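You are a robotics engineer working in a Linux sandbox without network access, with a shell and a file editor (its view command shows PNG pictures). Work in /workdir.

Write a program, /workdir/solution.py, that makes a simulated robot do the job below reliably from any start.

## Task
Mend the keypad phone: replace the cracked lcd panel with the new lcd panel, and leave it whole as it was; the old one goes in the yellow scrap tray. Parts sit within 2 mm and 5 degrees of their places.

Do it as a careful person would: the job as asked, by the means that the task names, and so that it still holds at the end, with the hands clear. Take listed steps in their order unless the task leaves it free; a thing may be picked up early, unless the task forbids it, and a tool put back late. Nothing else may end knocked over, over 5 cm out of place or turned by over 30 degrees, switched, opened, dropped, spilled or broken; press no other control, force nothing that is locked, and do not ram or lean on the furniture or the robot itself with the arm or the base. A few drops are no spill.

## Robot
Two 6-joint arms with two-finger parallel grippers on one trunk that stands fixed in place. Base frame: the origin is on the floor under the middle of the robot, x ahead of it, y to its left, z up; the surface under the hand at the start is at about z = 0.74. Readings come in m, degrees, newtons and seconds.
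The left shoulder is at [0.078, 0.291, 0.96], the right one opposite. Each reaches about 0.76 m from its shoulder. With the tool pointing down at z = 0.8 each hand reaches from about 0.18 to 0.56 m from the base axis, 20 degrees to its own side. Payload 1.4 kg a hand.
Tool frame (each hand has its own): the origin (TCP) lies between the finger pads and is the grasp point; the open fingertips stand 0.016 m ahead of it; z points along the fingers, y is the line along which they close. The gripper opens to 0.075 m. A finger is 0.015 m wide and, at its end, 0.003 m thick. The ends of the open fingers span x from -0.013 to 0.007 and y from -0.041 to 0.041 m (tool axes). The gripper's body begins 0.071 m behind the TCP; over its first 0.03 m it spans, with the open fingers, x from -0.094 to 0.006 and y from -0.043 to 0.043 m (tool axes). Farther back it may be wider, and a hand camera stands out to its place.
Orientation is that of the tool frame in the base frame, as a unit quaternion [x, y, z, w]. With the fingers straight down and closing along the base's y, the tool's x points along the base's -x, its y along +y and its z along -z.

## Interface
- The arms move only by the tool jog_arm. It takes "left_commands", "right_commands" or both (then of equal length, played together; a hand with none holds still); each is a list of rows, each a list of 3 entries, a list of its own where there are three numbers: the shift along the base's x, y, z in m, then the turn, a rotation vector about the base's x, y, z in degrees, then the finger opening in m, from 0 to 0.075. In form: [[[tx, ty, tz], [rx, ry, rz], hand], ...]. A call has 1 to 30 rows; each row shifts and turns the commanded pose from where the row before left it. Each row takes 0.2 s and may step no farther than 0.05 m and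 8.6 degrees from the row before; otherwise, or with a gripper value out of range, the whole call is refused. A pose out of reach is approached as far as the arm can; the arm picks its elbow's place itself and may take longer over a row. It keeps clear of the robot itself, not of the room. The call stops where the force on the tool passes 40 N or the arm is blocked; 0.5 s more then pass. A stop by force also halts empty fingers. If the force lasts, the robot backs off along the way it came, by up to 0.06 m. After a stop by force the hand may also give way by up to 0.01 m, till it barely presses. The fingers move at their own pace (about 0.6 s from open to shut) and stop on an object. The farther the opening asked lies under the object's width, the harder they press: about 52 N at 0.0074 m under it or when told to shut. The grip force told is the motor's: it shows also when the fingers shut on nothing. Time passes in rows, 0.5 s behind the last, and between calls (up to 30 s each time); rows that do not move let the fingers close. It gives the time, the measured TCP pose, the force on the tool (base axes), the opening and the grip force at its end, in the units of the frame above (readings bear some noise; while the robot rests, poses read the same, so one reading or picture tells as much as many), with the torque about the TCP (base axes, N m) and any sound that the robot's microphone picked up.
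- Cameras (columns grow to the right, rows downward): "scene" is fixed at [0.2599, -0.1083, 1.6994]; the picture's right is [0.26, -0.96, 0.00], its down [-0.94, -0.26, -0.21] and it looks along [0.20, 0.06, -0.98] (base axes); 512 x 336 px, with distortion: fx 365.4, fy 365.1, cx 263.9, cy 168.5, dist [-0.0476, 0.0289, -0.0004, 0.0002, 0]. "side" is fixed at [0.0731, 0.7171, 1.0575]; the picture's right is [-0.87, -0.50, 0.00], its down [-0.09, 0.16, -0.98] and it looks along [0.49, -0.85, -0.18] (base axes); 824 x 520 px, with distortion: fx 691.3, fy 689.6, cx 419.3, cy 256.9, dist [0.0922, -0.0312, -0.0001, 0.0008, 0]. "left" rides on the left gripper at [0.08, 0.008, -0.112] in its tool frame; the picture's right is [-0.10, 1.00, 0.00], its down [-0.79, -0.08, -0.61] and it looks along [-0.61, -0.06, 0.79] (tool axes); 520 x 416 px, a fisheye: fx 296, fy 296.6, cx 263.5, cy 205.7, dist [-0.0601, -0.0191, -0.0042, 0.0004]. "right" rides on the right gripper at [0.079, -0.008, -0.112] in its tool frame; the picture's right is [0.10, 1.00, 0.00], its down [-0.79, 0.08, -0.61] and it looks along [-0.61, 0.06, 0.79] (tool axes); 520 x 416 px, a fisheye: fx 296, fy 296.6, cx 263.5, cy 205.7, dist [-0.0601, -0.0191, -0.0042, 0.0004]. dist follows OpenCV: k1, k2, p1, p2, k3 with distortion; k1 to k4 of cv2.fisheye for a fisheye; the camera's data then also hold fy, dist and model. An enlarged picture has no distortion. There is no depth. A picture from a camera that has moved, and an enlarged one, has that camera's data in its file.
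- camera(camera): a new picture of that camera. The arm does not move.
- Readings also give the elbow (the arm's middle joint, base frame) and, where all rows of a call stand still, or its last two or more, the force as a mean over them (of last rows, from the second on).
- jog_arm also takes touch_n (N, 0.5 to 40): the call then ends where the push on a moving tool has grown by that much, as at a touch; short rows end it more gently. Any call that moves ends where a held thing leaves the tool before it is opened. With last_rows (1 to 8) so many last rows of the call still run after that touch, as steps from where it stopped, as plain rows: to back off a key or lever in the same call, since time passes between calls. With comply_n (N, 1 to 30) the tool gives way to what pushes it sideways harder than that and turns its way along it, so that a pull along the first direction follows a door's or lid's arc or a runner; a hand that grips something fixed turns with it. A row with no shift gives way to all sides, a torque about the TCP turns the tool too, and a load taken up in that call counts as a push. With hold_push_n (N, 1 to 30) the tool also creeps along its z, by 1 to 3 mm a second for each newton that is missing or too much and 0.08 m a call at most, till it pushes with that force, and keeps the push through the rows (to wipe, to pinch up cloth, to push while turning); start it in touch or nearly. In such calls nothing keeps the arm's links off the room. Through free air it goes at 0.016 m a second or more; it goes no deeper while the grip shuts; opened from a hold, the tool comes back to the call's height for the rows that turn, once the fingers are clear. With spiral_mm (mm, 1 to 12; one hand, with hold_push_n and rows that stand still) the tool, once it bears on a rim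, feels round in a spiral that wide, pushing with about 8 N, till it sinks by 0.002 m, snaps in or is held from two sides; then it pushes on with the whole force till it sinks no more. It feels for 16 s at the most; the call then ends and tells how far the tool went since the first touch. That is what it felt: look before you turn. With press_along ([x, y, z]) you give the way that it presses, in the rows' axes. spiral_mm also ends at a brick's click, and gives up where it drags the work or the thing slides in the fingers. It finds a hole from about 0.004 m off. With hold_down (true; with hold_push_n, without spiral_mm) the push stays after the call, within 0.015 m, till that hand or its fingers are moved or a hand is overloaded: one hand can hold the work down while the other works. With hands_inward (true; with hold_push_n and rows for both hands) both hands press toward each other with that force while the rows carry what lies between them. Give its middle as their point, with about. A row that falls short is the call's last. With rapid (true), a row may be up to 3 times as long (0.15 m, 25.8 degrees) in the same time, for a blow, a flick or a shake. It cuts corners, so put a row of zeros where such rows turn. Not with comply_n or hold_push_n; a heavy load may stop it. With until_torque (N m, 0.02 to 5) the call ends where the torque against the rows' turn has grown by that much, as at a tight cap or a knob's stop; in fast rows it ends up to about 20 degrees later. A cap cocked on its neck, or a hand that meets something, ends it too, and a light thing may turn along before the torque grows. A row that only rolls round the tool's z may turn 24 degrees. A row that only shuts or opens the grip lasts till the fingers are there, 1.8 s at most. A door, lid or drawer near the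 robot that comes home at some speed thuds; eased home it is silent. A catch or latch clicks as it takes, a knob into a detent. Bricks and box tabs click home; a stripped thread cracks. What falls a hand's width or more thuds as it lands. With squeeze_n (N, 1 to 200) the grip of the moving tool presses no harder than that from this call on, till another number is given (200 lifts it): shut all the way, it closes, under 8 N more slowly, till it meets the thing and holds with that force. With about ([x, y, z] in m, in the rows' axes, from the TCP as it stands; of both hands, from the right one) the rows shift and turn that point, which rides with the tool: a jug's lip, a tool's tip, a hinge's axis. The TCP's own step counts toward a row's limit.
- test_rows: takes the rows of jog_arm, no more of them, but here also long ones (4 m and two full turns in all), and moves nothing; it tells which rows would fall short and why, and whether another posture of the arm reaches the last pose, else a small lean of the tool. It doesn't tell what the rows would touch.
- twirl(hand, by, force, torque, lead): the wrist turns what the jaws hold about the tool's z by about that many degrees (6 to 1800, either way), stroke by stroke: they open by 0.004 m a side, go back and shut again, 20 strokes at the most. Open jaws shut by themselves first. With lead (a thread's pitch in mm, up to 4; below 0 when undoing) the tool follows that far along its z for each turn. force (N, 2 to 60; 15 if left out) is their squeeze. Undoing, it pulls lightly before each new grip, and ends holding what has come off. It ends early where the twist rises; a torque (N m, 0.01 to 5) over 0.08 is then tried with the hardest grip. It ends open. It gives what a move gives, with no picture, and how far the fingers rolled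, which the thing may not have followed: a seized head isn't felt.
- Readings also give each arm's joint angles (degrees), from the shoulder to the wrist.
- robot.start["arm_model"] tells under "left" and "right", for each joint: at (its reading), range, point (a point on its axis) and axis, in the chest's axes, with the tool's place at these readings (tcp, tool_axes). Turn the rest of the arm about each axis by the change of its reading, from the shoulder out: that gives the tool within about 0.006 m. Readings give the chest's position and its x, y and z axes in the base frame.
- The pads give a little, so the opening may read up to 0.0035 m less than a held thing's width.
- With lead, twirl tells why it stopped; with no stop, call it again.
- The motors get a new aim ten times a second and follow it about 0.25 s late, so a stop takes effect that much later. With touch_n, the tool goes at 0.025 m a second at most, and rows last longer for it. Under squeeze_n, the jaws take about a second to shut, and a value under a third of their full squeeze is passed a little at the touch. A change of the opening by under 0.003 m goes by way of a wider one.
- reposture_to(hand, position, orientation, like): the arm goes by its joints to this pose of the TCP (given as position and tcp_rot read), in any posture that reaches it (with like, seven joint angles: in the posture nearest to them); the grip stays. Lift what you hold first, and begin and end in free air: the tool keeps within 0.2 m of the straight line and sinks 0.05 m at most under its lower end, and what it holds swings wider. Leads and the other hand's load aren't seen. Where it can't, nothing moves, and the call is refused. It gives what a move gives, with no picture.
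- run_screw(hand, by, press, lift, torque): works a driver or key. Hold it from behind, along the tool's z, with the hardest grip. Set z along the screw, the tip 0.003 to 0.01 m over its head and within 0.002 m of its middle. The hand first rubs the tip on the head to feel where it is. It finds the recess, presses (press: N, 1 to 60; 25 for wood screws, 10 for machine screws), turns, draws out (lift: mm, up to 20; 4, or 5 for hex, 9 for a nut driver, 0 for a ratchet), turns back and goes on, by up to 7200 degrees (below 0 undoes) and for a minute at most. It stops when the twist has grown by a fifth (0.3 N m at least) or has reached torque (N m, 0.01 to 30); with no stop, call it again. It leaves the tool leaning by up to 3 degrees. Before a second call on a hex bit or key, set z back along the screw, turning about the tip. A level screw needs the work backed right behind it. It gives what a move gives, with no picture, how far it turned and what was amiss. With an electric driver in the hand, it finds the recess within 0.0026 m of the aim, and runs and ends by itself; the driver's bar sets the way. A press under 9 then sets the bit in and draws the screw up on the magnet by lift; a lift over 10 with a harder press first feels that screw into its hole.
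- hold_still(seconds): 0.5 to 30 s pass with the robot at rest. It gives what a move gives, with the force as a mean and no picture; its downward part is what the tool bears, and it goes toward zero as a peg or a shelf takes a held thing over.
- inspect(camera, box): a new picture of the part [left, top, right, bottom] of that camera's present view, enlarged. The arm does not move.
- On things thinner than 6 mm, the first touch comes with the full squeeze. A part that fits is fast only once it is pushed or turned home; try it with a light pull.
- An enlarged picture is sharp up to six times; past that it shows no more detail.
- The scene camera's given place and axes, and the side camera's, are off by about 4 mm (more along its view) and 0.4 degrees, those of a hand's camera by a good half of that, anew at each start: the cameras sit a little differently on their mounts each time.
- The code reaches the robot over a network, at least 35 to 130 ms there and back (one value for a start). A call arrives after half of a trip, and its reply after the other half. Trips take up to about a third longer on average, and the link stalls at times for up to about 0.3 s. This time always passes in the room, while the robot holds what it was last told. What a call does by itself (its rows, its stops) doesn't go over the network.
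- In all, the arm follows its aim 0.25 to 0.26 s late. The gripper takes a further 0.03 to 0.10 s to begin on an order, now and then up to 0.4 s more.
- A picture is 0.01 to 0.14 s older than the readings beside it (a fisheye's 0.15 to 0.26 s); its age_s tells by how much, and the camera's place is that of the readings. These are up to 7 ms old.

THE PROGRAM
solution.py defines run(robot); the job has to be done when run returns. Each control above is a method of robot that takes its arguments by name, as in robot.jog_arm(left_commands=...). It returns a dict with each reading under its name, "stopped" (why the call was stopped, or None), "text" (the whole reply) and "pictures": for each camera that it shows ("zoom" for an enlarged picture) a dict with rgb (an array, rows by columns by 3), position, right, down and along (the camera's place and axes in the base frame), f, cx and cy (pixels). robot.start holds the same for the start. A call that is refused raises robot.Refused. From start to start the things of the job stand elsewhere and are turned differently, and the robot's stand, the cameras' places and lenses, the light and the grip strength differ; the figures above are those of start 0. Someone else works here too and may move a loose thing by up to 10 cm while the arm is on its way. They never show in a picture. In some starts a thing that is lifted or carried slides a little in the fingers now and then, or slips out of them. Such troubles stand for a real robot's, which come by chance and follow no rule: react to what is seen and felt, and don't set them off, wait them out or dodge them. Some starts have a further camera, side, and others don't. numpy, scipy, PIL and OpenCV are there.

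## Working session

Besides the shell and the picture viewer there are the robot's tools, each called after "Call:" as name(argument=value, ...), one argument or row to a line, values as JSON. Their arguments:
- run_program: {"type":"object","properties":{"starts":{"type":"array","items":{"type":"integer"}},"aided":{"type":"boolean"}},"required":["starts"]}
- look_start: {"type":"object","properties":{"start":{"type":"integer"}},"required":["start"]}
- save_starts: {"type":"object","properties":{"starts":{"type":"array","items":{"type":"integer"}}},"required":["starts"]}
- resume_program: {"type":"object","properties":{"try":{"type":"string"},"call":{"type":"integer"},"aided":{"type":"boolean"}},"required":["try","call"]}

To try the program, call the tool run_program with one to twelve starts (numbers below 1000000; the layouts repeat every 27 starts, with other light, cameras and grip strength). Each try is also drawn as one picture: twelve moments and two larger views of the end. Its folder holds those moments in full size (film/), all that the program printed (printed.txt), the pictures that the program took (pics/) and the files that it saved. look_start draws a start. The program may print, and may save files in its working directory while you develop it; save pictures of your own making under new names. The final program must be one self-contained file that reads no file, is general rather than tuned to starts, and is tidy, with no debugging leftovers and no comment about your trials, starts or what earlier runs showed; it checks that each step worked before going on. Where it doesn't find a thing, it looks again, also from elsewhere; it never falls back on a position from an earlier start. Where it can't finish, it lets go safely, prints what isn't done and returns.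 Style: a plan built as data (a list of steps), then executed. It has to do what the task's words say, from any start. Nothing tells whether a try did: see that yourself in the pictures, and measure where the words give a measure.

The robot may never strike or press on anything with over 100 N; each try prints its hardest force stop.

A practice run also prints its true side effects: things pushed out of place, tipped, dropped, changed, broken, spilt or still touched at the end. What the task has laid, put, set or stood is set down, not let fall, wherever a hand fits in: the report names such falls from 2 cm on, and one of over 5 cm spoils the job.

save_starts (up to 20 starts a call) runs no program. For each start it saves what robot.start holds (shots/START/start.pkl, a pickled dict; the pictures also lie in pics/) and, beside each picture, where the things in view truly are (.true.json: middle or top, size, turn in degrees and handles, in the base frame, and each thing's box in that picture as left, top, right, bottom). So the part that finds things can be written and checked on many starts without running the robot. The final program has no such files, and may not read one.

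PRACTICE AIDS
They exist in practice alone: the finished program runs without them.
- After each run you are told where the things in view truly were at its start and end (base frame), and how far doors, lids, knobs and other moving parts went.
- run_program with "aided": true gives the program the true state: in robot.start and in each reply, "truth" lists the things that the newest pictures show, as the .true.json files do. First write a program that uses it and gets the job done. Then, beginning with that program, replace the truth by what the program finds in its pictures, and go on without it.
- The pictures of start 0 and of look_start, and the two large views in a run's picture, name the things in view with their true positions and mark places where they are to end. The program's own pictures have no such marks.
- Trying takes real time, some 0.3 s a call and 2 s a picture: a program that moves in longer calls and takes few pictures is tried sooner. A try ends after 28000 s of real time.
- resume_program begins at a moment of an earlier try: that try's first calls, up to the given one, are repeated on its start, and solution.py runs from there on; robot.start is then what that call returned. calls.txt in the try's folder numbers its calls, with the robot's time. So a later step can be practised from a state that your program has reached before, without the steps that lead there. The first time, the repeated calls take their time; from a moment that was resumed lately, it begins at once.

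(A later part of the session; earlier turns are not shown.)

```bash
cd /workdir && cat src/c_shapes.py src/d_arm.py
```

```text
# ---------------------------------------------------------------- shapes (mm)
# The holder's frame stands on the bench under the middle of the phone: x across it, y toward the keypad end.

HOLDER = Shape(rectangle((-33.55, 33.55), (-87.55, 87.55), 8, 5.8, 5, slack=0.5)
               + rectangle((-13, 13), (-70, -58), 25.9, pitch=2.5, sides="swe")
               + rectangle((-13, 13), (58, 70), 25.9, pitch=2.5, sides="nwe")
               + circle(-25, -78, 9.8, 4) + circle(25, -78, 9.8, 4) + circle(-25, 78, 9.8, 4) + circle(25, 78, 9.8, 4),
               [((-24.3, -57.3, 23), (24.3, 57.3, 26.5)), ((-12.8, -69.8, 9), (12.8, 69.8, 25.5)), ((-7, -88, 12), (7, -70, 28))])
OPEN_FRONT = Shape(rectangle((-17.97, 17.97), (4.16, 46.16), 27.95, slack=0.2) + rectangle((-24, 24), (-57, 57), 26.4, 7.3, slack=0.05))

# A loose thing's frame lies in the middle of its underside.
BACK_SHAPE = Shape(rectangle((-24, 24), (-57, 57), 12.55, 7.3) + circle(0, -18.78, 12.55, 4.7, 16)
                   + rectangle((-7, 7), (-42.9, -32.65), 12.55, pitch=1.8, sides="ns", slack=1)
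                   + rectangle((-17, 17), (-56.5, 0), 12.55, sides="s", slack=1), [((-24, -57, 0), (24, 57, 12.4))])
BOARD_SHAPE = Shape(rectangle((-21.2, 21.2), (-54.4, 54.4), 1, 4.5, slack=0.3)
                    + rectangle((-14.05, 11.9), (-4.7, 10.15), 2, pitch=2.5, slack=0.3)
                    + rectangle((-17.05, 16.8), (14.3, 44.1), 2, pitch=3, slack=0.3) + ellipse(0, -38, 5.2, 8.05, 5.55, 20),
                    [((-21.2, -54.4, -0.2), (21.2, 54.4, 0.8))])
PANEL_SHAPE = Shape(rectangle((-17.52, 17.52), (-23, 23), 3.1, pitch=2.5) + foot((-17.5, 17.5), (-23, 23), 0, pitch=4)
                    + rectangle((-17.52, 17.52), (-23, 23), 3.1, pitch=4, sides="s", slack=1)
                    + rectangle((-10.05, 10.05), (11, 23), 3.1, pitch=2, sides="we", slack=1), [((-17.5, -23, 0), (17.5, 23, 3))])
GREEN_DOT = Shape(circle(0, -10.57, 3.1, 6, 28))
TRAY_SHAPE = Shape(rectangle((-45, 45), (-55, 55), 24, 10, slack=0.3) + foot((-45, 45), (-55, 55), 0, 10))

# A finger's outline as its hand's camera sees it: (tool x, distance outside the opening, tool z), from the tool's end.
FINGER_LINES = (((4.0, 0.18, 0), (-3.0, 0.18, 0), 4), ((-7.7, 0.18, -3.25), (-16.7, 0.15, -13.5), 8),
                ((6.35, 3.15, -3.15), (6.25, 7.2, -26), 10), ((6.4, 8.7, -30.9), (6.5, 12.9, -41.1), 8),
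                ((6.1, 1.2, -0.2), (6.1, 2.0, -0.2), 3))
TCP_TO_TIP = shift(z=16)


def finger_shape(opening):
    points, along = [], []
    for side, (start, end, count) in itertools.product((-1, 1), FINGER_LINES):
        start, end = (np.array([x, side * (opening / 2 + out), z]) for x, out, z in (start, end))
        points += list(np.linspace(start, end, count))
        along += [(end - start) / np.linalg.norm(end - start)] * count
    return Shape(Outline(points, along, np.zeros((len(points), 3)), 1.0))


def hand_blocks(tip, opening):
    """Boxes round the fingers and the gripper's body."""
    blocks = [(tip, (-110, -60, -130), (9, 60, -72))]
    for side, (back, thick, low, high) in itertools.product(
            (-1, 1), ((-12, 5, -7, 1), (-21, 7, -17, -7), (-33, 10, -30, -17), (-55, 16, -45, -30), (-95, 26, -75, -45))):
        ys = sorted((side * (opening / 2 - 0.7), side * (opening / 2 + thick)))
        blocks.append((tip, (back, ys[0], low), (7.5, ys[1], high)))
    return blocks


# ---------------------------------------------------------------- the arms

class Trouble(Exception):
    """A step did not work."""


JOINTS = [0, 1, 3, 4, 5, 6]
SHOULDER, ROLL = np.eye(6)[1], np.eye(6)[5]
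STIFFNESS = np.array([1400, 1400, 1400, 175, 175, 175])
LAG = np.array([0.45, 1.5, 0.7, 0.9, 0.8, 0.7])
KICK = np.array([0.9, 2.7, 1.4, 1.5, 1.4, 1.0])
PULSE_GAIN = np.array([0.5, 1.0, 0.8, 0.6, 0.5, 0.5])
PULSE_SCATTER = np.array([0.04, 0.25, 0.3, 0.12, 0.06, 0.06])
COMFORT = np.array([[-140, -60, 27, -70, 30, -116], [165, 110, 150, 81, 150, 116]])


class Arm:
    """One arm. Poses are those of the point between the fingertips, corrected by what the camera has shown."""

    def __init__(self, robot, side):
        self.robot, self.side = robot, side
        start = robot.start
        model = start["arm_model"][side]
        chest = frame(np.array(start["chest position"]) * 1000, np.array(start["chest axes"]).T)
        self.home = np.array(model["at"])[JOINTS]
        self.limits = np.array(model["range"])[JOINTS]
        self.pivots = carry(chest, np.array(model["point"])[JOINTS] * 1000)
        axes = np.array(model["axis"])[JOINTS] @ chest[:3, :3].T
        self.axes = axes / np.linalg.norm(axes, axis=1)[:, None]
        self.shoulder = self.pivots[0]
        self.home_tip = chest @ frame(np.array(model["tcp"]) * 1000, squared(np.array(model["tool_axes"]).T)) @ TCP_TO_TIP
        self.lens = Picture(start["pictures"][side])
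        self.mount = inverse(self.home_tip) @ self.lens.pose
        self.offsets = np.zeros(6)
        self.lag, self.kick, self.bias = LAG.copy(), KICK.copy(), np.zeros(6)
        self.read(start)
        self.aim = self.joints.copy()
        self.opening = self.width

    def forward(self, joints):
        """The tip's pose and its change with each joint."""
        pose, pivots, axes = np.eye(4), [], []
        for pivot, axis, angle in zip(self.pivots, self.axes, joints - self.home):
            pivots.append(carry(pose, pivot))
            axes.append(pose[:3, :3] @ axis)
            rotation = turn(axis * angle)
            pose = pose @ frame(pivot - rotation @ pivot, rotation)
        pose = pose @ self.home_tip
        return pose, np.vstack([np.radians(np.cross(axes, pose[:3, 3] - np.array(pivots))).T, np.array(axes).T])

    def solve(self, goal, joints):
        """The joint readings near the given ones that bring the tip to goal, and by how many mm they miss it."""
        weights = np.array([1, 1, 1, 5, 5, 5])
        for _ in range(20):
            pose, slopes = self.forward(joints + self.offsets)
            error = gap(goal, pose) * weights
            if np.abs(error).max() < 0.02:
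                break
            slopes = slopes * weights[:, None]
            step = np.linalg.solve(slopes.T @ slopes + 0.02 * np.eye(6), slopes.T @ error)
            joints = joints + step * min(1, 25 / np.abs(step).max())
            joints[2] = max(joints[2], 12)
        return joints, np.linalg.norm(error)

    def bearing(self, place):
        return np.degrees(np.arctan2(place[1] - self.shoulder[1], place[0] - self.shoulder[0]))

    def posture(self, goal):
        """The joint readings for a pose, and how many degrees they stay inside the range where the arm works well."""
        swing = self.bearing(goal[:3, 3]) - self.bearing(self.home_tip[:3, 3])
        twist = heading(goal) - heading(self.home_tip) - swing
        roll = (self.home[5] + twist * np.sign(self.axes[5, 2]) + 180) % 360 - 180
        joints, miss = self.solve(goal, np.array([self.home[0] + swing * np.sign(self.axes[0, 2]), 45, 75, 65, 90, roll]))
        return joints, min((joints - COMFORT[0]).min(), (COMFORT[1] - joints).min()) - 10 * miss

    def raised(self, pose, z):
        """The pose at height z or over, drawn toward the shoulder where the arm would be stretched."""
        pose = shift(z=max(0, z - pose[2, 3])) @ pose
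        inward = shift(*turn((0, 0, self.bearing(pose[:3, 3]))) @ (-6, 0, 0))
        for _ in range(20):
            if self.posture(pose)[0][2] > 22:
                break
            pose = inward @ pose
        return pose

    def read(self, reply):
        side = self.side
        coarse = np.array(reply[side + "_joint angles"])[JOINTS]
        tip = frame(np.array(reply[side + "_position"]) * 1000,
                    Rotation.from_quat(reply[side + "_tcp_rot"]).as_matrix()) @ TCP_TO_TIP
        pose, slopes = self.forward(coarse)
        weights = np.array([10, 10, 10, 17, 17, 17])
        system = np.vstack([slopes * weights[:, None], 35 * np.eye(6)])
        self.joints = coarse + np.linalg.lstsq(system, np.r_[gap(tip, pose) * weights, np.zeros(6)], rcond=None)[0]
        self.width = reply[side + "_gripper_width"] * 1000
        self.force = np.array(reply[side + "_contact_force"])
        self.reply, self.moved = reply, True

    @property
    def tip(self):
        return self.forward(self.joints + self.offsets)[0]

    def is_really_at(self, tip):
        for _ in range(3):
            pose, slopes = self.forward(self.joints + self.offsets)
            self.offsets = self.offsets + np.linalg.solve(slopes.T @ slopes + 1e-3 * np.eye(6), slopes.T @ gap(tip, pose))

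    def look(self, points=None, margin=12):
        """A picture from the hand's camera, enlarged round the points."""
        self.lens.pose = self.tip @ self.mount
        time.sleep(0.25 * self.moved)
        self.moved = False
        if points is None:
            return Picture(self.robot.camera(camera=self.side)["pictures"][self.side], self.lens.pose)
        reply = self.robot.inspect(camera=self.side, box=self.lens.box_round(points, margin))
        return Picture(reply["pictures"]["zoom"], self.lens.pose)

    def blocks(self):
        return hand_blocks(self.tip, self.width)

    def play(self, aims, **options):
        """Sends joint aims as rows, one each."""
        to_tcp = inverse(TCP_TO_TIP)
        aims = np.clip(aims, self.limits[:, 0] + 0.3, self.limits[:, 1] - 0.3)
        poses = [self.forward(aim)[0] @ to_tcp for aim in (self.aim, *aims)]
        steps = [gap(after, before) for before, after in zip(poses, poses[1:])]
        rows = [[(step[:3] / 1000).tolist(), step[3:].tolist(), float(np.clip(self.opening, 0, 75)) / 1000] for step in steps]
        for first in range(0, len(rows), 30):
            self.read(self.robot.jog_arm(**{self.side + "_commands": rows[first:first + 30]}, rapid=True, **options))
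            self.aim = aims[min(first + 30, len(rows)) - 1]
            if stopped := self.reply["stopped"]:
                self.regain()
                raise Trouble(f"the {self.side} arm was stopped: {stopped}")

    @property
    def rest(self):
        """The aims at which the joints stay where they are."""
        return self.joints + self.bias

    def grip(self, opening, rows=1, **options):
        self.opening = opening
        self.play([self.aim] * rows, **options)

    def go(self, *goals, pace=25.0):
        """Straight lines through the goals; the joints' friction is allowed for on the way."""
        pose, path = self.tip, [self.joints]
        for goal in goals:
            (end, margin), begin = self.posture(goal), path[-1]
            if margin < -12:
                raise Trouble(f"the {self.side} arm does not reach {goal[:3, 3].round()}")
            way = goal[:3, 3] - pose[:3, 3]
            count = int(max(np.linalg.norm(way) / pace, np.abs(end - begin).max() / 9)) + 1
            for part in np.arange(1, count + 1) / count:
                guess = begin + part * (end - begin)
                path.append(self.solve(frame(pose[:3, 3] + part * way, self.forward(guess + self.offsets)[0][:3, :3]), guess)[0])
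            pose = goal
        slack, slacks = np.zeros(6), []
        for step in np.diff(path, axis=0):
            slack = np.clip(slack + 4 * step / self.lag, -1, 1)
            slacks.append(slack)
        aims = np.array(path) + self.bias + self.lag * [slacks[0], *slacks]
        self.play([*aims, aims[-1], path[-1] + self.bias])
        ahead = np.clip(path[-1] - self.joints, -1, 1) * (np.abs(slack) == 1)
        trace2("   go", path[-1] - self.joints, slack, self.bias, self.lag)
        self.bias = self.bias + 0.2 * ahead
        self.lag = np.clip(self.lag + 0.2 * slack * ahead, 0.3 * LAG, 2 * LAG)

    def strain(self, force):
        """How far the joints' aims must lie ahead of them for the tip to push with that force (N)."""
        return np.degrees(self.forward(self.joints)[1][:3].T @ np.array(force, float)) / STIFFNESS

    def lowering(self, joints):
        """The shoulder's turn that lowers the tip by a millimetre."""
        return SHOULDER / -self.forward(joints)[1][2, 1]

    def over(self, goal, height):
        """The pose from which the shoulder alone lowers the tip by height onto goal."""
        joints = self.solve(goal, self.joints)[0]
        return self.forward(joints - height * self.lowering(joints) + self.offsets)[0]

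    def land(self, drop, force=3.0):
        """Lowers the hand by the shoulder alone till it bears on something about drop mm below."""
        rest, per_mm, top = self.rest, self.lowering(self.joints), self.tip[2, 3]
        push = SHOULDER * self.strain((0, 0, -force))
        begin = SHOULDER * self.lag
        for depth in (drop, drop + 4, drop + 8):
            end = SHOULDER * self.lag + push + depth * per_mm
            self.play([*(rest + np.linspace(begin, end, int((end - begin)[1] / 0.35) + 2)), rest + end])
            trace("   land", drop, depth, "sank", top - self.tip[2, 3], "ahead", self.aim - self.rest, "lag", self.lag[1], "push", push[1], "F", self.force)
            if (self.aim - self.rest - self.lag - push / 2)[1] > 0:
                return
            begin = end
        raise Trouble(f"the {self.side} hand found nothing to bear on")

    def bear(self, pushes):
        """With the hand in touch, plays rows of (force along x, y, z in N, roll in degrees)."""
        rest = self.rest + SHOULDER * self.lag
        self.play([rest + self.strain(push[:3]) + ROLL * push[3] for push in pushes])

    def regain(self):
        """After a stop, makes the commanded pose known again."""
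        tcp = self.forward(self.joints)[0] @ inverse(TCP_TO_TIP)
        self.aim = self.joints.copy()
        try:
            self.read(self.robot.reposture_to(hand=self.side, position=(tcp[:3, 3] / 1000).tolist(),
                                              orientation=Rotation.from_matrix(tcp[:3, :3]).as_quat().tolist()))
        except self.robot.Refused as refusal:
            print(refusal)

    def pulse(self, steps):
        """Moves stuck joints by small steps with a short push past their friction."""
        before, rest, signs = self.joints, self.rest, np.sign(steps)
        self.play([rest + signs * self.kick + steps / PULSE_GAIN, rest + steps])
        done = self.joints - before
        stuck = signs * done < 0.3 * np.abs(steps)
        short = (np.clip(0.5 * signs * (steps - done) / PULSE_GAIN, -0.4, 0.3) + 0.04 * KICK * stuck) * np.abs(signs)
        self.kick = np.clip(self.kick + 0.65 * short, 0.4 * KICK, 2 * KICK)
        self.bias = self.bias + 0.35 * signs * short - np.clip(0.3 * done, -0.2, 0.2) * (signs == 0) * (np.abs(done) > 0.15)
        return done

    def off(self, goal, point=(0, 0, 0)):
        """By how much a point that rides with the tip misses its goal, and its change with each joint, in the goal's axes."""
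        pose, slopes = self.forward(self.joints + self.offsets)
        slopes[:3] += np.radians(np.cross(slopes[3:].T, pose[:3, :3] @ point)).T
        axes = np.kron(np.eye(2), goal[:3, :3].T)
        return axes @ gap(goal @ shift(*point), pose @ shift(*point)), axes @ slopes

    def settle(self, goal, within, point=(0, 0, 0), tries=10):
        """Pulses as few joints as will do till the tip is at goal, within those bounds."""
        for _ in range(tries):
            error, slopes = self.off(goal, point)
            error, slopes = error / within, slopes / np.array(within)[:, None]
            if np.abs(error).max() < 1:
                return
            effect = (slopes ** 2).sum(0)
            plans = []
            for chosen, damping in itertools.product(np.array(list(itertools.product((False, True), repeat=6)))[1:], (1e-2, 2e-3, 3e-4)):
                used, steps = slopes[:, chosen], np.zeros(6)
                steps[chosen] = np.linalg.solve(used.T @ used + np.diag(damping * effect[chosen]), used.T @ error)
                rest = error - slopes @ steps
                scatter = effect @ (PULSE_SCATTER ** 2 * chosen + (0.2 * steps) ** 2)
                plans.append((max(np.abs(rest).max(), 0.8), rest @ rest + 0.3 * scatter, tuple(steps)))
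            steps = np.array(min(plans)[2])
            done = self.pulse(steps * min(1, 1.2 / np.abs(steps).max()))
            trace2("   pulse", error * within, steps, done)

    def find_fingers(self):
        """Corrects the camera's place on the hand from the outline of the fingers."""
        fingers, tip = finger_shape(self.width), self.tip
        picture = self.look(carry(tip, fingers.outline.points), 18)
        fit = locate(picture, fingers, tip, 8, lifts=(0, -3, 3), doubt=(10, 10, 10, 0.1, 0.1, 0.1), keep=6, enough=0.9)
        snap("fingers_" + self.side, picture, tip=tip, width=self.width, fit=fit.pose)
        trace("fingers", self.side, fit.share, gap(inverse(tip) @ fit.pose, np.eye(4)), fit.spread)
        if fit.share > 0.7:
            self.mount = inverse(fit.pose) @ picture.pose
        return fit.share > 0.7
```

```bash
cd /workdir && cat src/e_bench.py src/f_parts.py
```

```text
# ---------------------------------------------------------------- the bench from above, by colour

BENCH_Z = 740.0
CELL = 2.0
GRID = np.stack(np.meshgrid(np.arange(250, 750, CELL), np.arange(-320, 420, CELL), [BENCH_Z], indexing="ij"), -1)[:, :, 0]
BENCH_RGB = np.array([0.28, 0.43, 0.60], np.float32)
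# Hue (degrees), saturation and value ranges in a picture balanced on the bench's blue.
COLOURS = {"bench": ((190, 230), (0.3, 1), (0.25, 0.9)), "red": ((-25, 14), (0.35, 1), (0.2, 9)),
           "orange": ((10, 40), (0.28, 1), (0.15, 9)), "yellow": ((32, 62), (0.45, 1), (0.2, 9)),
           "green": ((100, 175), (0.25, 1), (0.1, 9)), "pale": ((-180, 180), (0, 0.3), (0.3, 9)),
           "dark": ((-180, 180), (0, 0.75), (0, 0.42))}


def colours_at(picture, points):
    """For each colour, whether the picture has it at these points (rows by columns by 3)."""
    blue = picture.rgb[picture.rgb[..., 2] > 1.15 * picture.rgb[..., 0] + 15]
    gain = BENCH_RGB / np.median(blue, axis=0) if len(blue) > 500 else np.float32(1 / 255)
    pixels = picture.project(points.reshape(-1, 3)).reshape(*points.shape[:2], 2)
    hue, saturation, value = np.moveaxis(cv2.cvtColor(picture.sample(pixels) * gain, cv2.COLOR_RGB2HSV), 2, 0)
    return {name: ((hue - h[0]) % 360 <= h[1] - h[0]) & (s[0] <= saturation) & (saturation <= s[1]) & (v[0] <= value) & (value <= v[1])
            for name, (h, s, v) in COLOURS.items()}


class TopView:
    """What pictures show on a level plane over the bench, cell by cell."""

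    def __init__(self, pictures, height=0.0, blocks=()):
        self.known = np.zeros(GRID.shape[:2], bool)
        self.colours = {name: self.known for name in COLOURS}
        points = (GRID + (0, 0, height)).reshape(-1, 3)
        for picture in pictures:
            eye = picture.pose[:3, 3]
            steep = np.hypot(*(points - eye)[:, :2].T) < 1.8 * (eye[2] - points[:, 2])
            shown = steep & picture.holds(picture.project(points), 0)
            shown[shown] = ~screened(eye, points[shown], blocks)
            fresh = shown.reshape(self.known.shape) & ~self.known
            self.colours = {name: self.colours[name] | (has & fresh)
                            for name, has in colours_at(picture, points.reshape(GRID.shape)).items()}
            self.known = self.known | fresh

    def spots(self, pattern, keep=3):
        """The level poses at which a pattern of (colours, half size, centre) patches fits best, with their scores."""
        reach = int(max(np.hypot(*np.add(half, np.abs(centre))) for _, half, centre in pattern) / CELL) + 1
        cells = np.stack(np.meshgrid(*2 * [np.arange(-reach, reach + 1) * CELL], indexing="ij"), -1)
        layers = [(np.any([self.colours[name] for name in names.split()], axis=0) + 0.4 * ~self.known).astype(np.float32)
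                  for names, _, _ in pattern]
        angles, scores = np.arange(0, 360, 7.5), []
        for angle in angles:
            own, covered, score, total = cells @ turn((0, 0, angle))[:2, :2], False, 0.0, 0.0
            for layer, (_, half, centre) in zip(layers, pattern):
                inside = (np.abs(own - centre) <= half).all(2)
                kernel, covered = (inside & ~covered).astype(np.float32), covered | inside
                weight = float(kernel.sum()) ** 0.3
                match = cv2.filter2D(layer, -1, kernel / kernel.sum(), borderType=cv2.BORDER_CONSTANT)
                score, total = score + weight * np.log(0.05 + 0.95 * match), total + weight
            scores.append(np.exp(score / total))
        best, turns = np.max(scores, axis=0), angles[np.argmax(scores, axis=0)]
        peaks = np.flatnonzero(best >= cv2.dilate(best, np.ones((21, 21))))
        return [(best.flat[peak], frame(GRID.reshape(-1, 3)[peak], turn((0, 0, turns.flat[peak]))))
                for peak in peaks[np.argsort(-best.flat[peaks])[:keep]]]


def footprint(pose, size):
    """The cells under a thing."""
    return (np.abs(carry(inverse(level(pose)), GRID)[..., :2]) <= np.divide(size[:2], 2)).all(2)


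# ---------------------------------------------------------------- the things of the job

@dataclass(eq=False)
class Thing:
    name: str
    size: tuple
    pattern: list  # (colours, half size, centre) patches as seen from above; the earlier ones cover the later
    shape: Shape = None

    def corners(self, pose):
        return carry(pose, corners((-self.size[0] / 2, -self.size[1] / 2, 0), np.multiply(self.size, (0.5, 0.5, 1))))


@dataclass
class Hold:
    """How the fingers come to a part."""
    height: float  # of the fingertips over the part's underside
    spare: float  # opening beyond the part's width
    lands: bool  # whether the fingertips are set on what lies beside the part


@dataclass(eq=False)
class Part(Thing):
    seat: np.ndarray = None  # its place in the holder's frame
    squeeze: float = 25.0
    in_phone: Hold = None
    loose: Hold = None
    grips: tuple = ()  # (azimuth, lean) of the hand in the part's frame that suit the phone, the best first
    loose_grips: tuple = ()  # further ones for moves that keep away from the phone
    lead: np.ndarray = None  # where, from its seat, it first touches the phone on its way in
    pushes: tuple = ()  # (force along the holder's x, y, z in N, roll in degrees) that bring it home from there


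def wiggle(down, side, roll, count=8):
    angles = np.arange(count) * 2 * np.pi / count
    return tuple((side * np.cos(angle), side * np.sin(angle), -down, roll * np.sin(2 * angle)) for angle in angles)


MIDDLE = (0, 0)
PHONE = Thing("phone", (68, 176, 39), [("dark pale", (3, 3), (0, -19)), ("red", (24, 57), MIDDLE),
                                      ("pale dark bench", (34, 88), MIDDLE), ("bench", (60, 110), MIDDLE)], HOLDER)
TRAY = Thing("scrap tray", (90, 110, 24), [("yellow orange pale", (30, 30), MIDDLE), ("yellow", (45, 55), MIDDLE), ("bench dark", (53, 63), MIDDLE)],
             TRAY_SHAPE)
TRAY_FLOOR = 4.0
BACK = Part("back", (48, 114, 12.5), [("dark pale", (3, 3), (0, -19)), ("red", (24, 57), MIDDLE), ("bench dark", (40, 73), MIDDLE)], BACK_SHAPE,
            seat=shift(z=27), in_phone=Hold(3, 27, False), loose=Hold(3, 27, False), grips=((270, 0), (270, 5), (270, 10)),
            lead=shift(z=2.5), pushes=wiggle(4, 2.5, 1) + ((0, 0, -10, 0), (0, 0, -16, 0), (0, 0, -22, 0), (0, 0, -22, 0)))
BOARD = Part("board", (42.4, 108.8, 3), [("pale dark red orange", (16, 14), (0, 29)), ("pale dark red orange", (11, 9), (0, -38)),
                                         ("green", (21, 54), MIDDLE), ("bench dark pale", (28, 61), MIDDLE)], BOARD_SHAPE,
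             seat=shift(z=29), squeeze=15, in_phone=Hold(-1.1, 16, False), loose=Hold(0, 10, True), grips=((270, 0), (270, 5), (270, 10)),
             lead=shift(z=2.5), pushes=wiggle(2, 2.5, 1) + ((0, 0, -3, 0),))
FLEX = ("orange red", (9, 5), (0, 17))
ROUND_PANEL = ("bench dark yellow", (23, 28), MIDDLE), ("bench yellow", (42, 48), MIDDLE)
NEW_PANEL = Part("new panel", (35, 46, 3.1), [("green", (4, 4), (0, -10.5)), FLEX, ("pale", (17.5, 23), MIDDLE), *ROUND_PANEL],
                 PANEL_SHAPE + GREEN_DOT, seat=shift(0, -23.88, 25.45), in_phone=Hold(0, 9, True), loose=Hold(0, 14, True),
                 grips=((270, 5), (270, 9), (270, 13)),
                 loose_grips=tuple((azimuth, lean) for lean in (0, -15, -25) for azimuth in (270, 90, 180, 0)),
                 lead=shift(1.7, 1.7, 2.0) @ spin(2.3, -2.2, 0),
                 pushes=tuple((-side, -side, -down, roll) for side, down, roll in (
                     (1, 1, 0), (1.5, 1, 0), (2, 1, 0), (2.5, 1, 0), (2.5, 1, 0), (2.5, 2.5, 0), (2.5, 3.5, 0.8), (2.5, 3.5, 1.5), (2.5, 3.5, 0),
                     (2.5, 4.5, -0.8), (2.5, 4.5, -1.5), (2.5, 4.5, 0), (2.5, 5.5, 0.8), (2.5, 5.5, 1.5), (2.5, 5.5, 0), (2.5, 6, -1.5), (2.5, 6, 0))))
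OLD_PANEL = replace(NEW_PANEL, name="cracked panel", shape=PANEL_SHAPE,
                    pattern=[FLEX, ("pale orange", (4, 4), (0, -10.5)), ("pale orange", (17.5, 23), MIDDLE), *ROUND_PANEL])
```

```bash
cd /workdir && cat src/g_job.py
```

```text
# ---------------------------------------------------------------- the job

FREE_Z = BENCH_Z + 105
CARRY_Z = BENCH_Z + 50
HELD_DOUBT = (0.5, 1, 0.4, 3, 1.5, 1)


def grip_pose(grip, height=0.0):
    """The tip's pose in a part's frame, with the fingers' lowest corner at that height."""
    return pointing((0, 0, height + 5.5 * abs(np.sin(np.radians(grip[1])))), *grip)


def apart(first, second):
    return np.linalg.norm((first - second)[:2, 3])


class Job:
    def __init__(self, robot):
        self.robot = robot
        self.arms = [Arm(robot, side) for side in ("left", "right")]
        self.scene = Picture(robot.start["pictures"]["scene"])
        self.poses, self.bare, self.parked = {}, None, set()
        self.load = None  # (arm, part, the part's pose in the tip's frame)

    # ------------------------------------------------------------ moving about

    def travel(self, arm, goal):
        for other in self.arms:
            if other is not arm:
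                self.park(other)
        self.parked.discard(arm.side)
        z = CARRY_Z if self.load else FREE_Z
        arm.go(arm.raised(arm.tip, z), arm.raised(goal, z), arm.raised(goal, 0), pace=20 if self.load else 35)

    def park(self, arm):
        """Takes the hand out of the scene camera's view of the bench."""
        if arm.side not in self.parked:
            side = np.sign(arm.shoulder[1])
            arm.go(arm.raised(arm.tip, FREE_Z), pointing(arm.shoulder * (1, 1, 0) + (135, 160 * side, BENCH_Z + 200), 180 + 45 * side, 0), pace=40)
            self.parked.add(arm.side)

    def look_out(self, arm, place):
        """Brings the hand to where its camera has a clear view of that place."""
        toward = arm.bearing(place) + 180
        self.travel(arm, pointing((*place[:2], BENCH_Z + 130) + turn((0, 0, toward)) @ (80, 0, 0), toward, -20))

    # ------------------------------------------------------------ looking

    def scene_zoom(self, points, margin=0):
        return Picture(self.robot.inspect(camera="scene", box=self.scene.box_round(points, margin))["pictures"]["zoom"])

    def outlooks(self):
        """Views of the bench, first the scene camera's and then the hands': (pictures, what hides, how to enlarge)."""
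        for arm in self.arms:
            self.park(arm)
        yield [self.scene_zoom(corners((280, y, BENCH_Z), (720, y + 340, BENCH_Z))) for y in (-260, 80)], (), self.scene_zoom
        for arm, (ahead, inward) in itertools.product(self.arms, ((480, 200), (330, 280), (330, 50), (520, 0))):
            self.look_out(arm, arm.shoulder + (ahead, -inward * np.sign(arm.shoulder[1]), 0))
            yield [arm.look()], arm.blocks(), arm.look

    def search(self, *things):
        """Finds things anywhere on the bench."""
        things = [thing for thing in things if thing not in self.poses]
        for pictures, blocks, enlarge in self.outlooks() if things else ():
            if not blocks:
                self.bare = cv2.medianBlur(TopView(pictures).colours["bench"].astype(np.uint8), 7) > 0
            for thing in things:
                for score, pose in TopView(pictures, thing.size[2], blocks).spots(thing.pattern):
                    trace("search", thing.name, score, pose[:3, 3], heading(pose))
                    if thing is PHONE and score > 0.7:
                        fit = locate(enlarge(thing.corners(pose), 6), HOLDER + BACK.shape.at(BACK.seat), pose, 10, (0, -4, 4),
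                                     blocks=blocks, doubt=(30, 30, 0.1, 0.05, 0.05, 15))
                        trace("  holder", fit.share, fit.pose[:3, 3], heading(fit.pose))
                        score, pose = fit.share + 0.2, level(fit.pose)
                    if score > 0.7:
                        self.poses[thing] = self.resting(thing, pose, pictures[0].pose[:3, 3])
                        break
            things = [thing for thing in things if thing not in self.poses]
            if not things:
                return
        if things:
            raise Trouble("did not find the " + ", the ".join(thing.name for thing in things))

    def resting(self, thing, pose, eye):
        """The pose of a thing that seemed from eye to lie on the bench, if really it lies in the phone."""
        if isinstance(thing, Part) and PHONE in self.poses:
            lifted = frame(pose[:3, 3] + (eye - pose[:3, 3]) * thing.seat[2, 3] / (eye[2] - BENCH_Z), pose[:3, :3])
            if (np.abs(carry(inverse(self.poses[PHONE]), lifted[:3, 3])[:2]) < (24, 70)).all():
                return lifted
        return pose

    def seat_of(self, part):
        return self.poses[PHONE] @ part.seat

    def at_phone(self, part):
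        return isinstance(part, Part) and part in self.poses and apart(self.poses[part], self.seat_of(part)) < 15

    def look_at_phone(self, arm, span, blocks=()):
        """A picture of the phone, by which the arm's readings are corrected."""
        holder = self.poses[PHONE]
        picture = arm.look(PHONE.corners(holder), 1.3 * span)
        shape = HOLDER if self.at_phone(BACK) or self.at_phone(BOARD) else HOLDER + OPEN_FRONT
        blocks = [*blocks, *arm.blocks(), *(block for part in (BACK, BOARD) if self.at_phone(part) for block in part.shape.blocks(self.poses[part]))]
        fit = locate(picture, shape, holder, span, blocks=blocks, enough=0.75)
        if fit.share < 0.7:
            fit = locate(picture, shape, holder, 45, (0, -5, 5), (0, -12, 12), blocks, keep=10, enough=0.75)
        tip = arm.tip
        snap("phone", picture, tip=tip, width=arm.width, fit=fit.pose)
        if fit.share < 0.55:
            raise Trouble(f"the {arm.side} hand's camera does not make out the holder")
        arm.is_really_at(holder @ inverse(fit.pose) @ tip)
        trace("  sync", arm.side, fit.share, fit.count, gap(arm.tip, tip))
        picture.pose = arm.tip @ arm.mount
        return picture

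    def see(self, arm, part, span=6):
        """Measures a thing that lies about where it is thought to be."""
        blocks = arm.blocks() + (self.load[1].shape.blocks(arm.tip @ self.load[2]) if self.load else [])
        pose = self.poses[part]
        if self.at_phone(part):
            picture = self.look_at_phone(arm, span, part.shape.blocks(pose))
            fit = refit(picture, part.shape, pose, blocks, (3, 3, 1, 2, 1, 3), 8)
        else:
            picture = arm.look(part.corners(pose), 2 * span)
            fit = locate(picture, part.shape, pose, span, (0, -7, 7) if span > 8 else (0,), (0, 8) if span > 8 else (0,), blocks,
                         (30, 30, 8, 5, 5, 15), keep=6)
        snap("see", picture, tip=arm.tip, width=arm.width, fit=fit.pose, part=part.name, guess=pose)
        trace("  see", part.name, fit.share, fit.count, "moved", gap(fit.pose, pose), "at", fit.pose[:3, 3], "tilt", tilt(fit.pose), "seat", gap(fit.pose, self.seat_of(part)) if self.at_phone(part) else "")
        if fit.share < 0.55:
            del self.poses[part]
            raise Trouble(f"the {part.name} is not where it was")
        self.poses[part] = fit.pose

    def see_load(self, with_phone):
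        """Measures how the part sits in the fingers, and returns its pose."""
        arm, part, held = self.load
        if with_phone:
            picture = self.look_at_phone(arm, 6, part.shape.blocks(arm.tip @ held))
        else:
            picture = arm.look(part.corners(arm.tip @ held))
        fit = refit(picture, part.shape, arm.tip @ held, arm.blocks(), HELD_DOUBT, 12)
        snap("load", picture, tip=arm.tip, width=arm.width, fit=fit.pose, part=part.name, guess=arm.tip @ held)
        trace("  load", part.name, fit.share, fit.count, "w", arm.width, "moved", gap(fit.pose, arm.tip @ held), "seat", gap(fit.pose, self.seat_of(part)) if with_phone else "")
        if fit.share < 0.5:
            raise Trouble(f"the {part.name} does not sit right in the fingers")
        self.load = arm, part, inverse(arm.tip) @ fit.pose
        return fit.pose

    # ------------------------------------------------------------ choosing hand, grip and place

    def free_spot(self, part, wish):
        """The pose nearest to wish, and turned like it, where the bench has room for the part and the fingers."""
        taken = ~self.bare
        for thing, pose in self.poses.items():
            if thing is not part:
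                taken = taken | footprint(pose, thing.size)
        middle = np.array(taken.shape) // 2
        kernel = footprint(frame(GRID[tuple(middle)], wish[:3, :3]), np.add(part.size, (66, 40, 0)))
        kernel = kernel[middle[0] - 50:middle[0] + 51, middle[1] - 50:middle[1] + 51].astype(np.float32)
        clash = kernel.sum() - cv2.filter2D((~taken).astype(np.float32), -1, kernel, borderType=cv2.BORDER_CONSTANT)
        return frame(GRID.reshape(-1, 3)[(np.linalg.norm(GRID - wish[:3, 3], axis=2) + 3 * clash).argmin()], wish[:3, :3])

    @staticmethod
    def facing(arm, place, grip):
        """The level pose at place in which that grip leaves the wrist unrolled."""
        return frame(place, turn((0, 0, arm.bearing(place) + 180 - grip[0])))

    def aside(self, part, arm, grip):
        place = arm.shoulder * (1, 1, 0) + (310, -40 * np.sign(arm.shoulder[1]), BENCH_Z)
        return self.free_spot(part, self.facing(arm, place, grip))

    def in_tray(self, arm, grip):
        tray = self.poses[TRAY]
        toward = carry(inverse(tray), arm.shoulder) * (1, 1, 0)
        place = carry(tray, toward / np.linalg.norm(toward) * (7, 15, 0) + (0, 0, TRAY_FLOOR))
        for lean in (0, 8, 16, 24):
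            axis = turn((0, 0, arm.bearing(place))) @ (0, -lean, 0)
            goal = moved(self.facing(arm, place, grip), np.r_[0, 0, 23 * np.sin(np.radians(lean)), axis])
            if arm.posture(goal @ grip_pose(grip, 30))[1] > 2:
                break
        return goal

    def best_way(self, part, pose, grips, goal_of):
        """(merit, arm, grip) for a move of the part from pose; the merit is below zero where it strains the arm."""
        ways = []
        for arm, (rank, grip) in itertools.product(self.arms, enumerate(grips)):
            margin = arm.posture(pose @ grip_pose(grip, 30))[1]
            if margin > -12:
                margin = min(margin, arm.posture(goal_of(arm, grip) @ grip_pose(grip, 30))[1])
            ways.append((min(margin, 1.5) - 0.1 * rank, arm, grip))
        return max(ways, key=lambda way: way[0])

    def fetch(self, part, goal_of, for_phone=False):
        """Takes the part with a hand and a grip that reach goal_of(arm, grip), if need be by way of a place between the arms."""
        self.search(part)
        grips = part.grips if for_phone else part.loose_grips + part.grips
        first_grips = part.grips if self.at_phone(part) else part.loose_grips + part.grips
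        merit, arm, grip = self.best_way(part, self.poses[part], [grip for grip in grips if grip in first_grips], goal_of)
        trace("direct", merit, arm.side, grip)
        if merit < -1.5:
            place = (self.arms[0].shoulder + self.arms[1].shoulder) * (0.5, 0.5, 0) + (290, 0, BENCH_Z)
            relays = []
            for azimuth in (180, 210, 150, 240, 120):
                stop = self.free_spot(part, frame(place, turn((0, 0, azimuth - part.grips[0][0]))))
                first = self.best_way(part, self.poses[part], first_grips, lambda *_: stop)
                second = self.best_way(part, stop, grips, goal_of)
                relays.append((min(first[0], second[0]), stop, first, second))
                if relays[-1][0] > 0:
                    break
            relay_merit, stop, first, second = max(relays, key=lambda relay: relay[0])
            trace("relay", relay_merit, stop[:3, 3], heading(stop), first[1].side, first[2], second[1].side, second[2])
            if relay_merit > merit + 1:
                self.pick(part, *first[1:])
                self.set_down(stop)
                merit, arm, grip = second
        if merit < -12:
            raise Trouble(f"no hand can take the {part.name} where it has to go")
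        self.pick(part, arm, grip)
        return arm, grip

    # ------------------------------------------------------------ handling

    def pick(self, part, arm, grip):
        trace("PICK", part.name, arm.side, grip, "n", self.robot.n)
        hold = part.in_phone if self.at_phone(part) else part.loose
        width = part.size[1 if grip[0] % 180 == 0 else 0]
        in_part = grip_pose(grip, hold.height)
        arm.opening = width + hold.spare
        self.travel(arm, shift(z=40) @ self.poses[part] @ in_part)
        self.see(arm, part, 16)
        arm.go(shift(z=17) @ self.poses[part] @ in_part, pace=10)
        within = np.array((2.0, 1.3, 1.0, 0.8, 1.5, 1.3))
        for look in range(4):
            goal = arm.over(self.poses[part] @ in_part, 5 if hold.lands or not look else 0)
            if look and (np.abs(arm.off(goal)[0]) < 1.3 * within).all():
                break
            arm.settle(goal, within if look else 2 * within)
            trace("  lined", arm.off(goal)[0], "n", self.robot.n)
            self.see(arm, part)
        if hold.lands:
            arm.land(5, 5)
        arm.grip(0, squeeze_n=part.squeeze)
        trace("  grip", arm.width, "n", self.robot.n, gap(self.poses[part] @ in_part, arm.tip))
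        if not -3 < arm.width - width < 1.5:
            raise Trouble(f"the fingers missed the {part.name}")
        held = inverse(arm.tip) @ self.poses.pop(part)
        held[1:3, 3] = 0, inverse(in_part)[2, 3] if hold.lands else held[2, 3]
        self.load = arm, part, held
        arm.go(shift(z=20) @ arm.tip, pace=4)
        self.see_load(False)

    def let_go(self, spare):
        arm, part, held = self.load
        self.poses[part], self.load = arm.tip @ held, None
        arm.grip(arm.width + spare, 2)
        arm.go(shift(z=30) @ arm.tip, pace=6)

    def set_down(self, pose):
        arm, part, held = self.load
        trace("SET DOWN", part.name, pose[:3, 3], "n", self.robot.n)
        goal = pose @ inverse(held)
        self.travel(arm, arm.over(goal, 20))
        arm.settle(arm.over(goal, 8), (4, 4, 2.5, 1.5, 1.5, 4))
        arm.land(arm.tip[2, 3] - goal[2, 3])
        self.let_go(14)
        self.poses[part] = level(self.poses[part])
        self.poses[part][2, 3] = BENCH_Z

    def home(self, part, pose):
        """Whether a part at that pose is down in its seat."""
        errors = part.corners(inverse(self.poses[PHONE]) @ pose) - part.corners(part.seat)
        trace("  home?", errors[::2].ravel())
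        return np.abs(errors[:, :2]).max() < 1.3 and errors[:, 2].max() < 1.3

    def bring_home(self):
        """One try at putting the held part into its seat."""
        arm, part, _ = self.load
        holder = self.poses[PHONE]
        touch = self.seat_of(part) @ part.lead
        within = np.array((0.6, 0.6, 1.0, 0.6, 0.6, 0.4))
        for look in range(6):
            self.see_load(True)
            held = self.load[2]
            goal = arm.over(touch @ inverse(held), 3)
            if (np.abs(arm.off(goal, held[:3, 3])[0]) < 1.3 * within).all():
                break
            arm.settle(goal, within, held[:3, 3], tries=7)
            trace("  lined", arm.off(goal, held[:3, 3])[0], "n", self.robot.n)
        arm.land(3, 2)
        self.see_load(True)
        arm.bear([(*holder[:3, :3] @ push[:3], push[3]) for push in part.pushes])
        return self.home(part, self.see_load(True))

    def recover(self):
        """Frees the hands: what is still held is set down on the bench."""
        if self.load:
            arm, part, held = self.load
            arm.grip(0)
            if arm.width > part.size[0] - 5:
                arm.go(shift(z=15) @ arm.tip, pace=4)
                self.set_down(self.aside(part, arm, (heading(inverse(held)), 0)))
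            self.load = None
        for arm in self.arms:
            if arm.side not in self.parked:
                arm.grip(min(max(arm.width + 8, 40), 75))
                arm.go(arm.raised(arm.tip, CARRY_Z), pace=8)

    # ------------------------------------------------------------ the plan's steps

    def prepare(self):
        for arm in self.arms:
            self.park(arm)
            if not arm.find_fingers():
                raise Trouble(f"the {arm.side} hand's camera does not make out the fingers")
        self.search(PHONE, TRAY, NEW_PANEL)
        for part in (BACK, BOARD, OLD_PANEL):
            self.poses[part] = self.seat_of(part)
        for arm in self.arms[::-1]:
            self.look_out(arm, self.poses[PHONE][:3, 3])
            self.look_at_phone(arm, 30)

    def set_aside(self, part):
        self.search(part)
        if self.at_phone(part):
            arm, grip = self.fetch(part, lambda arm, grip: self.aside(part, arm, grip))
            self.set_down(self.aside(part, arm, grip))
            self.see(arm, part, 12)

    def scrap(self, part):
        self.search(TRAY, part)
        if not self.scrapped(part):
            arm, grip = self.fetch(part, self.in_tray)
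            self.travel(arm, shift(z=CARRY_Z - BENCH_Z) @ self.in_tray(arm, grip) @ inverse(self.load[2]))
            self.see(arm, TRAY, 20)
            self.set_down(self.in_tray(arm, grip))
            del self.poses[TRAY], self.poses[part]
            self.search(TRAY, part)
        if not self.scrapped(part):
            raise Trouble(f"the {part.name} does not lie in the tray")

    def scrapped(self, part):
        return (np.abs(carry(inverse(self.poses[TRAY]), self.poses[part][:3, 3])[:2]) < (29, 39)).all()

    def fit(self, part):
        seat = self.seat_of(part)
        arm, _ = self.fetch(part, lambda *_: seat, for_phone=True)
        trace("FIT", part.name, "n", self.robot.n)
        self.travel(arm, shift(z=20) @ seat @ inverse(self.load[2]))
        for _ in range(4):
            if self.bring_home():
                break
            arm.go(shift(z=10) @ arm.tip, pace=3)
        else:
            raise Trouble(f"the {part.name} does not go into its seat")
        arm.bear([(0, 0, -1, 0)])
        self.let_go(5 if part is NEW_PANEL else 14)
        self.see(arm, part)
        if not self.home(part, self.poses[part]):
            raise Trouble(f"the {part.name} is not down in its seat")

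    def finish(self):
        for arm in self.arms:
            self.park(arm)


PLAN = (("find the phone, the scrap tray and the new panel", Job.prepare),
        ("take off the back", Job.set_aside, BACK),
        ("take out the board", Job.set_aside, BOARD),
        ("put the cracked panel in the scrap tray", Job.scrap, OLD_PANEL),
        ("fit the new panel", Job.fit, NEW_PANEL),
        ("put the board back", Job.fit, BOARD),
        ("put the back on", Job.fit, BACK),
        ("draw the hands clear", Job.finish))
TRIES = 5


def carry_out(job, title, action, *things):
    for _ in range(TRIES):
        try:
            action(job, *things)
            return True
        except (Trouble, job.robot.Refused) as trouble:
            print(f"{title}: {trouble}")
            trace("TROUBLE", title, trouble, "n", job.robot.n)
        for _ in range(2):
            try:
                job.recover()
                break
            except (Trouble, job.robot.Refused) as trouble:
                print(f"freeing the hands: {trouble}")
                trace("TROUBLE in recover", trouble, "n", job.robot.n)
    return False
```

```bash
cd /workdir && cat dev/devtools.py dev/ehead.py dev/all.py dev/sub.py dev/sn.py dev/off.py; ls runs | tail -5; ls runs/027_start0 | head -30; ls shots | head -60
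```

```text
import pickle as _pk, os as _os
np.set_printoptions(precision=2,suppress=True,linewidth=250,floatmode='fixed')
_TF=[]; _REC=[]
def trace(*a):
    if not _TF: _TF.append(open('trace.txt','w'))
    print(*[round(float(x),2) if isinstance(x,(float,np.floating)) else x for x in a],flush=True,file=_TF[0])
_TG=[]
def trace2(*a):
    if not _TG: _TG.append(open('trace2.txt','w'))
    print(_REC[0].n if _REC else '',*a,flush=True,file=_TG[0])
THINGS={t.name:t for t in (PHONE,TRAY,BACK,BOARD,NEW_PANEL,OLD_PANEL)}
def arm_state(a): return {k:v for k,v in vars(a).items() if k not in('robot','lens','reply')}
def job_state(j):
    d={k:v for k,v in vars(j).items() if k not in('robot','arms','scene','poses','load','bare')}
    return dict(arms=[arm_state(a) for a in j.arms],poses={t.name:p for t,p in j.poses.items()},load=j.load and (j.load[0].side,j.load[1].name,j.load[2]),more=d)
class Recorder:
    def __init__(s,robot): s.r=robot; s.start=robot.start; s.Refused=robot.Refused; s.log=[]; s.n=0; s.job=None; s.states={}; _REC.append(s)
    def keep(s):
        if s.job: s.states[s.n]=_pk.dumps(job_state(s.job))
    def __getattr__(s,name):
        def f(**kw):
            s.keep()
            r=getattr(s.r,name)(**kw); s.n+=1
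            s.log.append((name,kw,{k:v for k,v in r.items() if k!='pictures'}))
            if r.get('stopped') or r.get('sound') or 'sound' in r['text']: trace('  [call %d]'%s.n,r.get('stopped'),[l for l in r['text'].split('\n') if 'sound' in l])
            return r
        return f
SNAPS={}
def snap(tag,picture,**more):
    k='%03d%s'%(_REC[0].n if _REC else 0,tag); SNAPS[k]=dict(vars(picture),**more); SNAPS[k]['rgb']=picture.rgb.astype(np.uint8)
def save_all(rec):
    rec.keep(); _pk.dump(dict(start=rec.start,log=rec.log,snaps=SNAPS,states=rec.states,room=rec.job.bare if rec.job else None),open('log.pkl','wb'))
def show(a,tag=''): trace(tag,'n',a.robot.n,'tip',a.tip[:3,3],'aim-q',a.aim-a.joints,'F',a.force,'w',a.width)
def resume(robot,run,call):
    d=_pk.load(open('/workdir/runs/%s/log.pkl'%run,'rb')); robot.start=d['start']; robot.n=call
    st=_pk.loads(d['states'][call]); j=robot.job=Job(robot); j.bare=d['room']; j.__dict__.update(st['more'])
    for a,v in zip(j.arms,st['arms']): a.__dict__.update(v)
    j.poses={THINGS[k]:p for k,p in st['poses'].items()}
    if st['load']: j.load=(j.arms[st['load'][0]=='right'],THINGS[st['load'][1]],st['load'][2])
    return j
def steps(job,first=0,last=99):
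    for step in PLAN[first:last]:
        trace('=====',step[0],'n',job.robot.n)
        if not carry_out(job,*step): print('not done:',step[0]); trace('GAVE UP'); return
    trace('===== end n',job.robot.n)
def fixed(job,cam,tag,lo,hi,M=None):
    P=Picture(job.robot.start['pictures'][cam]); p=Picture(job.robot.inspect(camera=cam,box=P.box_round(carry(job.poses[PHONE] if M is None else M,corners(lo,hi)),5))['pictures']['zoom']); snap(tag,p)
def run(robot):
    rec=Recorder(robot)
    try: main(rec)
    finally: save_all(rec)
def main(robot):
    job=robot.job=Job(robot); steps(job)
def sub(f,*pairs):
    f='/workdir/src/'+f; s=open(f).read()
    for a,b in pairs:
        assert s.count(a)==1,(f,s.count(a),a)
        s=s.replace(a,b)
    open(f,'w').write(s)
def between(f,a,b,new):
    f='/workdir/src/'+f; s=open(f).read(); i=s.index(a); j=s.index(b,i+1) if b else len(s); open(f,'w').write(s[:i]+new+s[j:])
# usage: sn.py run key [key...] : draws the fits of the snaps whose names start with the keys
from off import *
def shown(p,k,sc=1.0):
    im=None; bl=hand_blocks(p.tip,p.width) if hasattr(p,'tip') else []
    if hasattr(p,'fit'):
        sh=THINGS[p.part].shape if hasattr(p,'part') else (finger_shape(p.width) if 'fing' in k else HOLDER)
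        im=draw(p,carry(p.fit,sh.seen(p,p.fit,[] if 'fing' in k else bl)[0]),(255,0,255),sc)
    else: im=draw(p,np.zeros((0,3)),sc=sc)
    cv2.putText(im,k,(3,14),0,.5,(0,255,255),1); return im
if __name__=='__main__':
    S=rsn(sys.argv[1]); keys=sys.argv[2:]
    if not keys: print(list(S))
    else:
        ks=[k for q in keys for k in S if k.startswith(q) or q==k[3:]]
        out([shown(S[k],k,1.0 if len(ks)>4 else 1.5) for k in ks],3 if len(ks)>4 else 2)
import sys,pickle,json,glob
sys.path.insert(0,'/workdir/dev'); sys.path.insert(0,'/workdir')
from core import *
from mont import mont
def start(s): return pickle.load(open(f'/workdir/shots/{s}/start.pkl','rb'))
def things(s):
    th={}
    for f in glob.glob(f'/workdir/shots/{s}/pics/*.true.json'):
        for t in json.load(open(f))['things']: th[t['name']]=t
    return th
def log(run):
    g=sorted(glob.glob(f'/workdir/runs/{run}*/log.pkl')); return pickle.load(open(g[0],'rb'))
def pic(d):
    p=Picture.__new__(Picture); p.__dict__.update(d); p.rgb=p.rgb.astype(np.float32); return p
def snaps(run): return {k:pic(v) for k,v in log(run)['snaps'].items()}
def ortho(p,M,z,xr,yr,res=0.1,gain=1,tick=5,label=''):
    "view of the plane z of the frame M; columns along +y, rows along +x"
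    X,Y=np.meshgrid(np.arange(xr[0],xr[1],res),np.arange(yr[0],yr[1],res),indexing='ij')
    u=p.project(carry(M,np.c_[X.ravel(),Y.ravel(),np.full(X.size,z)])).reshape(*X.shape,2).astype(np.float32)
    im=cv2.remap(p.rgb[...,::-1].astype(np.uint8),u[...,0],u[...,1],cv2.INTER_CUBIC)
    if gain!=1: im=(255*(im/255.)**(1/gain)).astype(np.uint8)
    im=np.ascontiguousarray(im); st=max(1,tick//5)
    for y in range(int(np.ceil(yr[0])),int(yr[1])):
        if y%st: continue
        c=int(round((y-yr[0])/res)); cv2.line(im,(c,0),(c,12 if y%tick==0 else 5),(0,255,255),1)
        if y%tick==0: cv2.putText(im,str(y),(c-8,24),0,.38,(0,255,255),1)
    for x in range(int(np.ceil(xr[0])),int(xr[1])):
        if x%st: continue
        c=int(round((x-xr[0])/res)); cv2.line(im,(0,c),(12 if x%tick==0 else 5,c),(0,255,255),1)
        if x%tick==0: cv2.putText(im,str(x),(14,c+4),0,.38,(0,255,255),1)
    if label: cv2.putText(im,label,(40,im.shape[0]-8),0,.5,(255,0,255),1)
    return im
def draw(p,P,col=(0,255,0),sc=2,im=None,gain=1):
    if im is None:
        im=cv2.resize(p.rgb[...,::-1].astype(np.uint8),None,fx=sc,fy=sc,interpolation=cv2.INTER_CUBIC)
        if gain!=1: im=(255*(im/255.)**(1/gain)).astype(np.uint8)
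    for u in p.project(P):
        if np.abs(u).max()<5000: cv2.circle(im,tuple(np.round(((u+.5)*sc-.5)*16).astype(int)),18,col,-1,cv2.LINE_AA,4)
    return im
def out(ims,cols,sc=1,name='m'): cv2.imwrite(f'/workdir/v/{name}.jpg',mont(ims,cols,sc),[1,92])
F0=shift(530,92,740)
from scipy.optimize import least_squares
def shapefit(S,Ms,model,s0,free,rngs=(8,5,3,2,2),blocks=lambda k:(),refine=(),own=lambda s:()):
    "S: name->Picture, Ms: name->pose of the model. Fits shape parameters (and poses named in refine)."
    s=dict(s0); Ms=dict(Ms); groups=sorted(set(refine.values())) if refine else []
    for rng in rngs:
        obs={}
        for k,M in Ms.items():
            p=S[k]; o=model(s).at(M); eye=p.pose[:3,3]; sight=eye-o.points
            facing=(sight*o.outward).sum(1)/np.linalg.norm(sight,axis=1); u=p.project(o.points)
            bl=list(blocks(k))+[(M,a,b) for a,b in own(s)]+(hand_blocks(p.tip,getattr(p,'width',75)) if hasattr(p,'tip') else [])
            ok=(facing<o.slack)&p.holds(u,6)&~screened(eye,o.points,bl)
            t=p.project(o.points+0.05*o.along)-u; n=t[:,::-1]*(1,-1)/(np.linalg.norm(t,axis=1)[:,None]+1e-9)
            off,st=find_edges(p,u,n,rng); ok&=st>2.5
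            obs[k]=((u+n*off[:,None])[ok],n[ok],ok)
        def res(x):
            t=dict(s); t.update(zip(free,x)); P=model(t).points; r=[]
            for k,M in Ms.items():
                e,n,ok=obs[k]
                if k in refine: i=groups.index(refine[k]); M=M@nudged(x[len(free)+6*i:len(free)+6*i+6])
                if ok.any(): r.append(((S[k].project(carry(M,P[ok]))-e)*n).sum(1))
            r.append(0.1*(x[:len(free)]-[s0[f] for f in free])); r.append(x[len(free):]*0.3)
            return np.concatenate(r)
        o=least_squares(res,np.r_[[s[f] for f in free],np.zeros(6*len(groups))],loss='cauchy',f_scale=max(0.4,rng/5),max_nfev=20)
        s.update(zip(free,o.x))
        for k in refine:
            i=groups.index(refine[k]); Ms[k]=Ms[k]@nudged(o.x[len(free)+6*i:len(free)+6*i+6])
    print({f:round(float(s[f]),2) for f in free},'med',round(np.median(np.abs(o.fun)),2),len(o.fun))
    return s,Ms
def rlog(name): return pickle.load(open(f'/workdir/runs/{name}/log.pkl','rb'))
def rsn(name): return {k:pic(v) for k,v in rlog(name)['snaps'].items()}
def tpose(t,z=None): c=np.array(t.get('centre',t.get('top')))*1000; return frame((c[0],c[1],740 if z is None else z),turn((0,0,t['yaw']+90)))
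023_start9
024_start0
025_start0
026_start0
027_start0
calls.txt
film
film.png
log.pkl
pics
printed.txt
solution.py
trace.txt
trace2.txt
0
1
10
11
12
13
14
15
16
17
18
19
2
20
21
22
23
24
25
26
3
4
5
6
7
8
9
```

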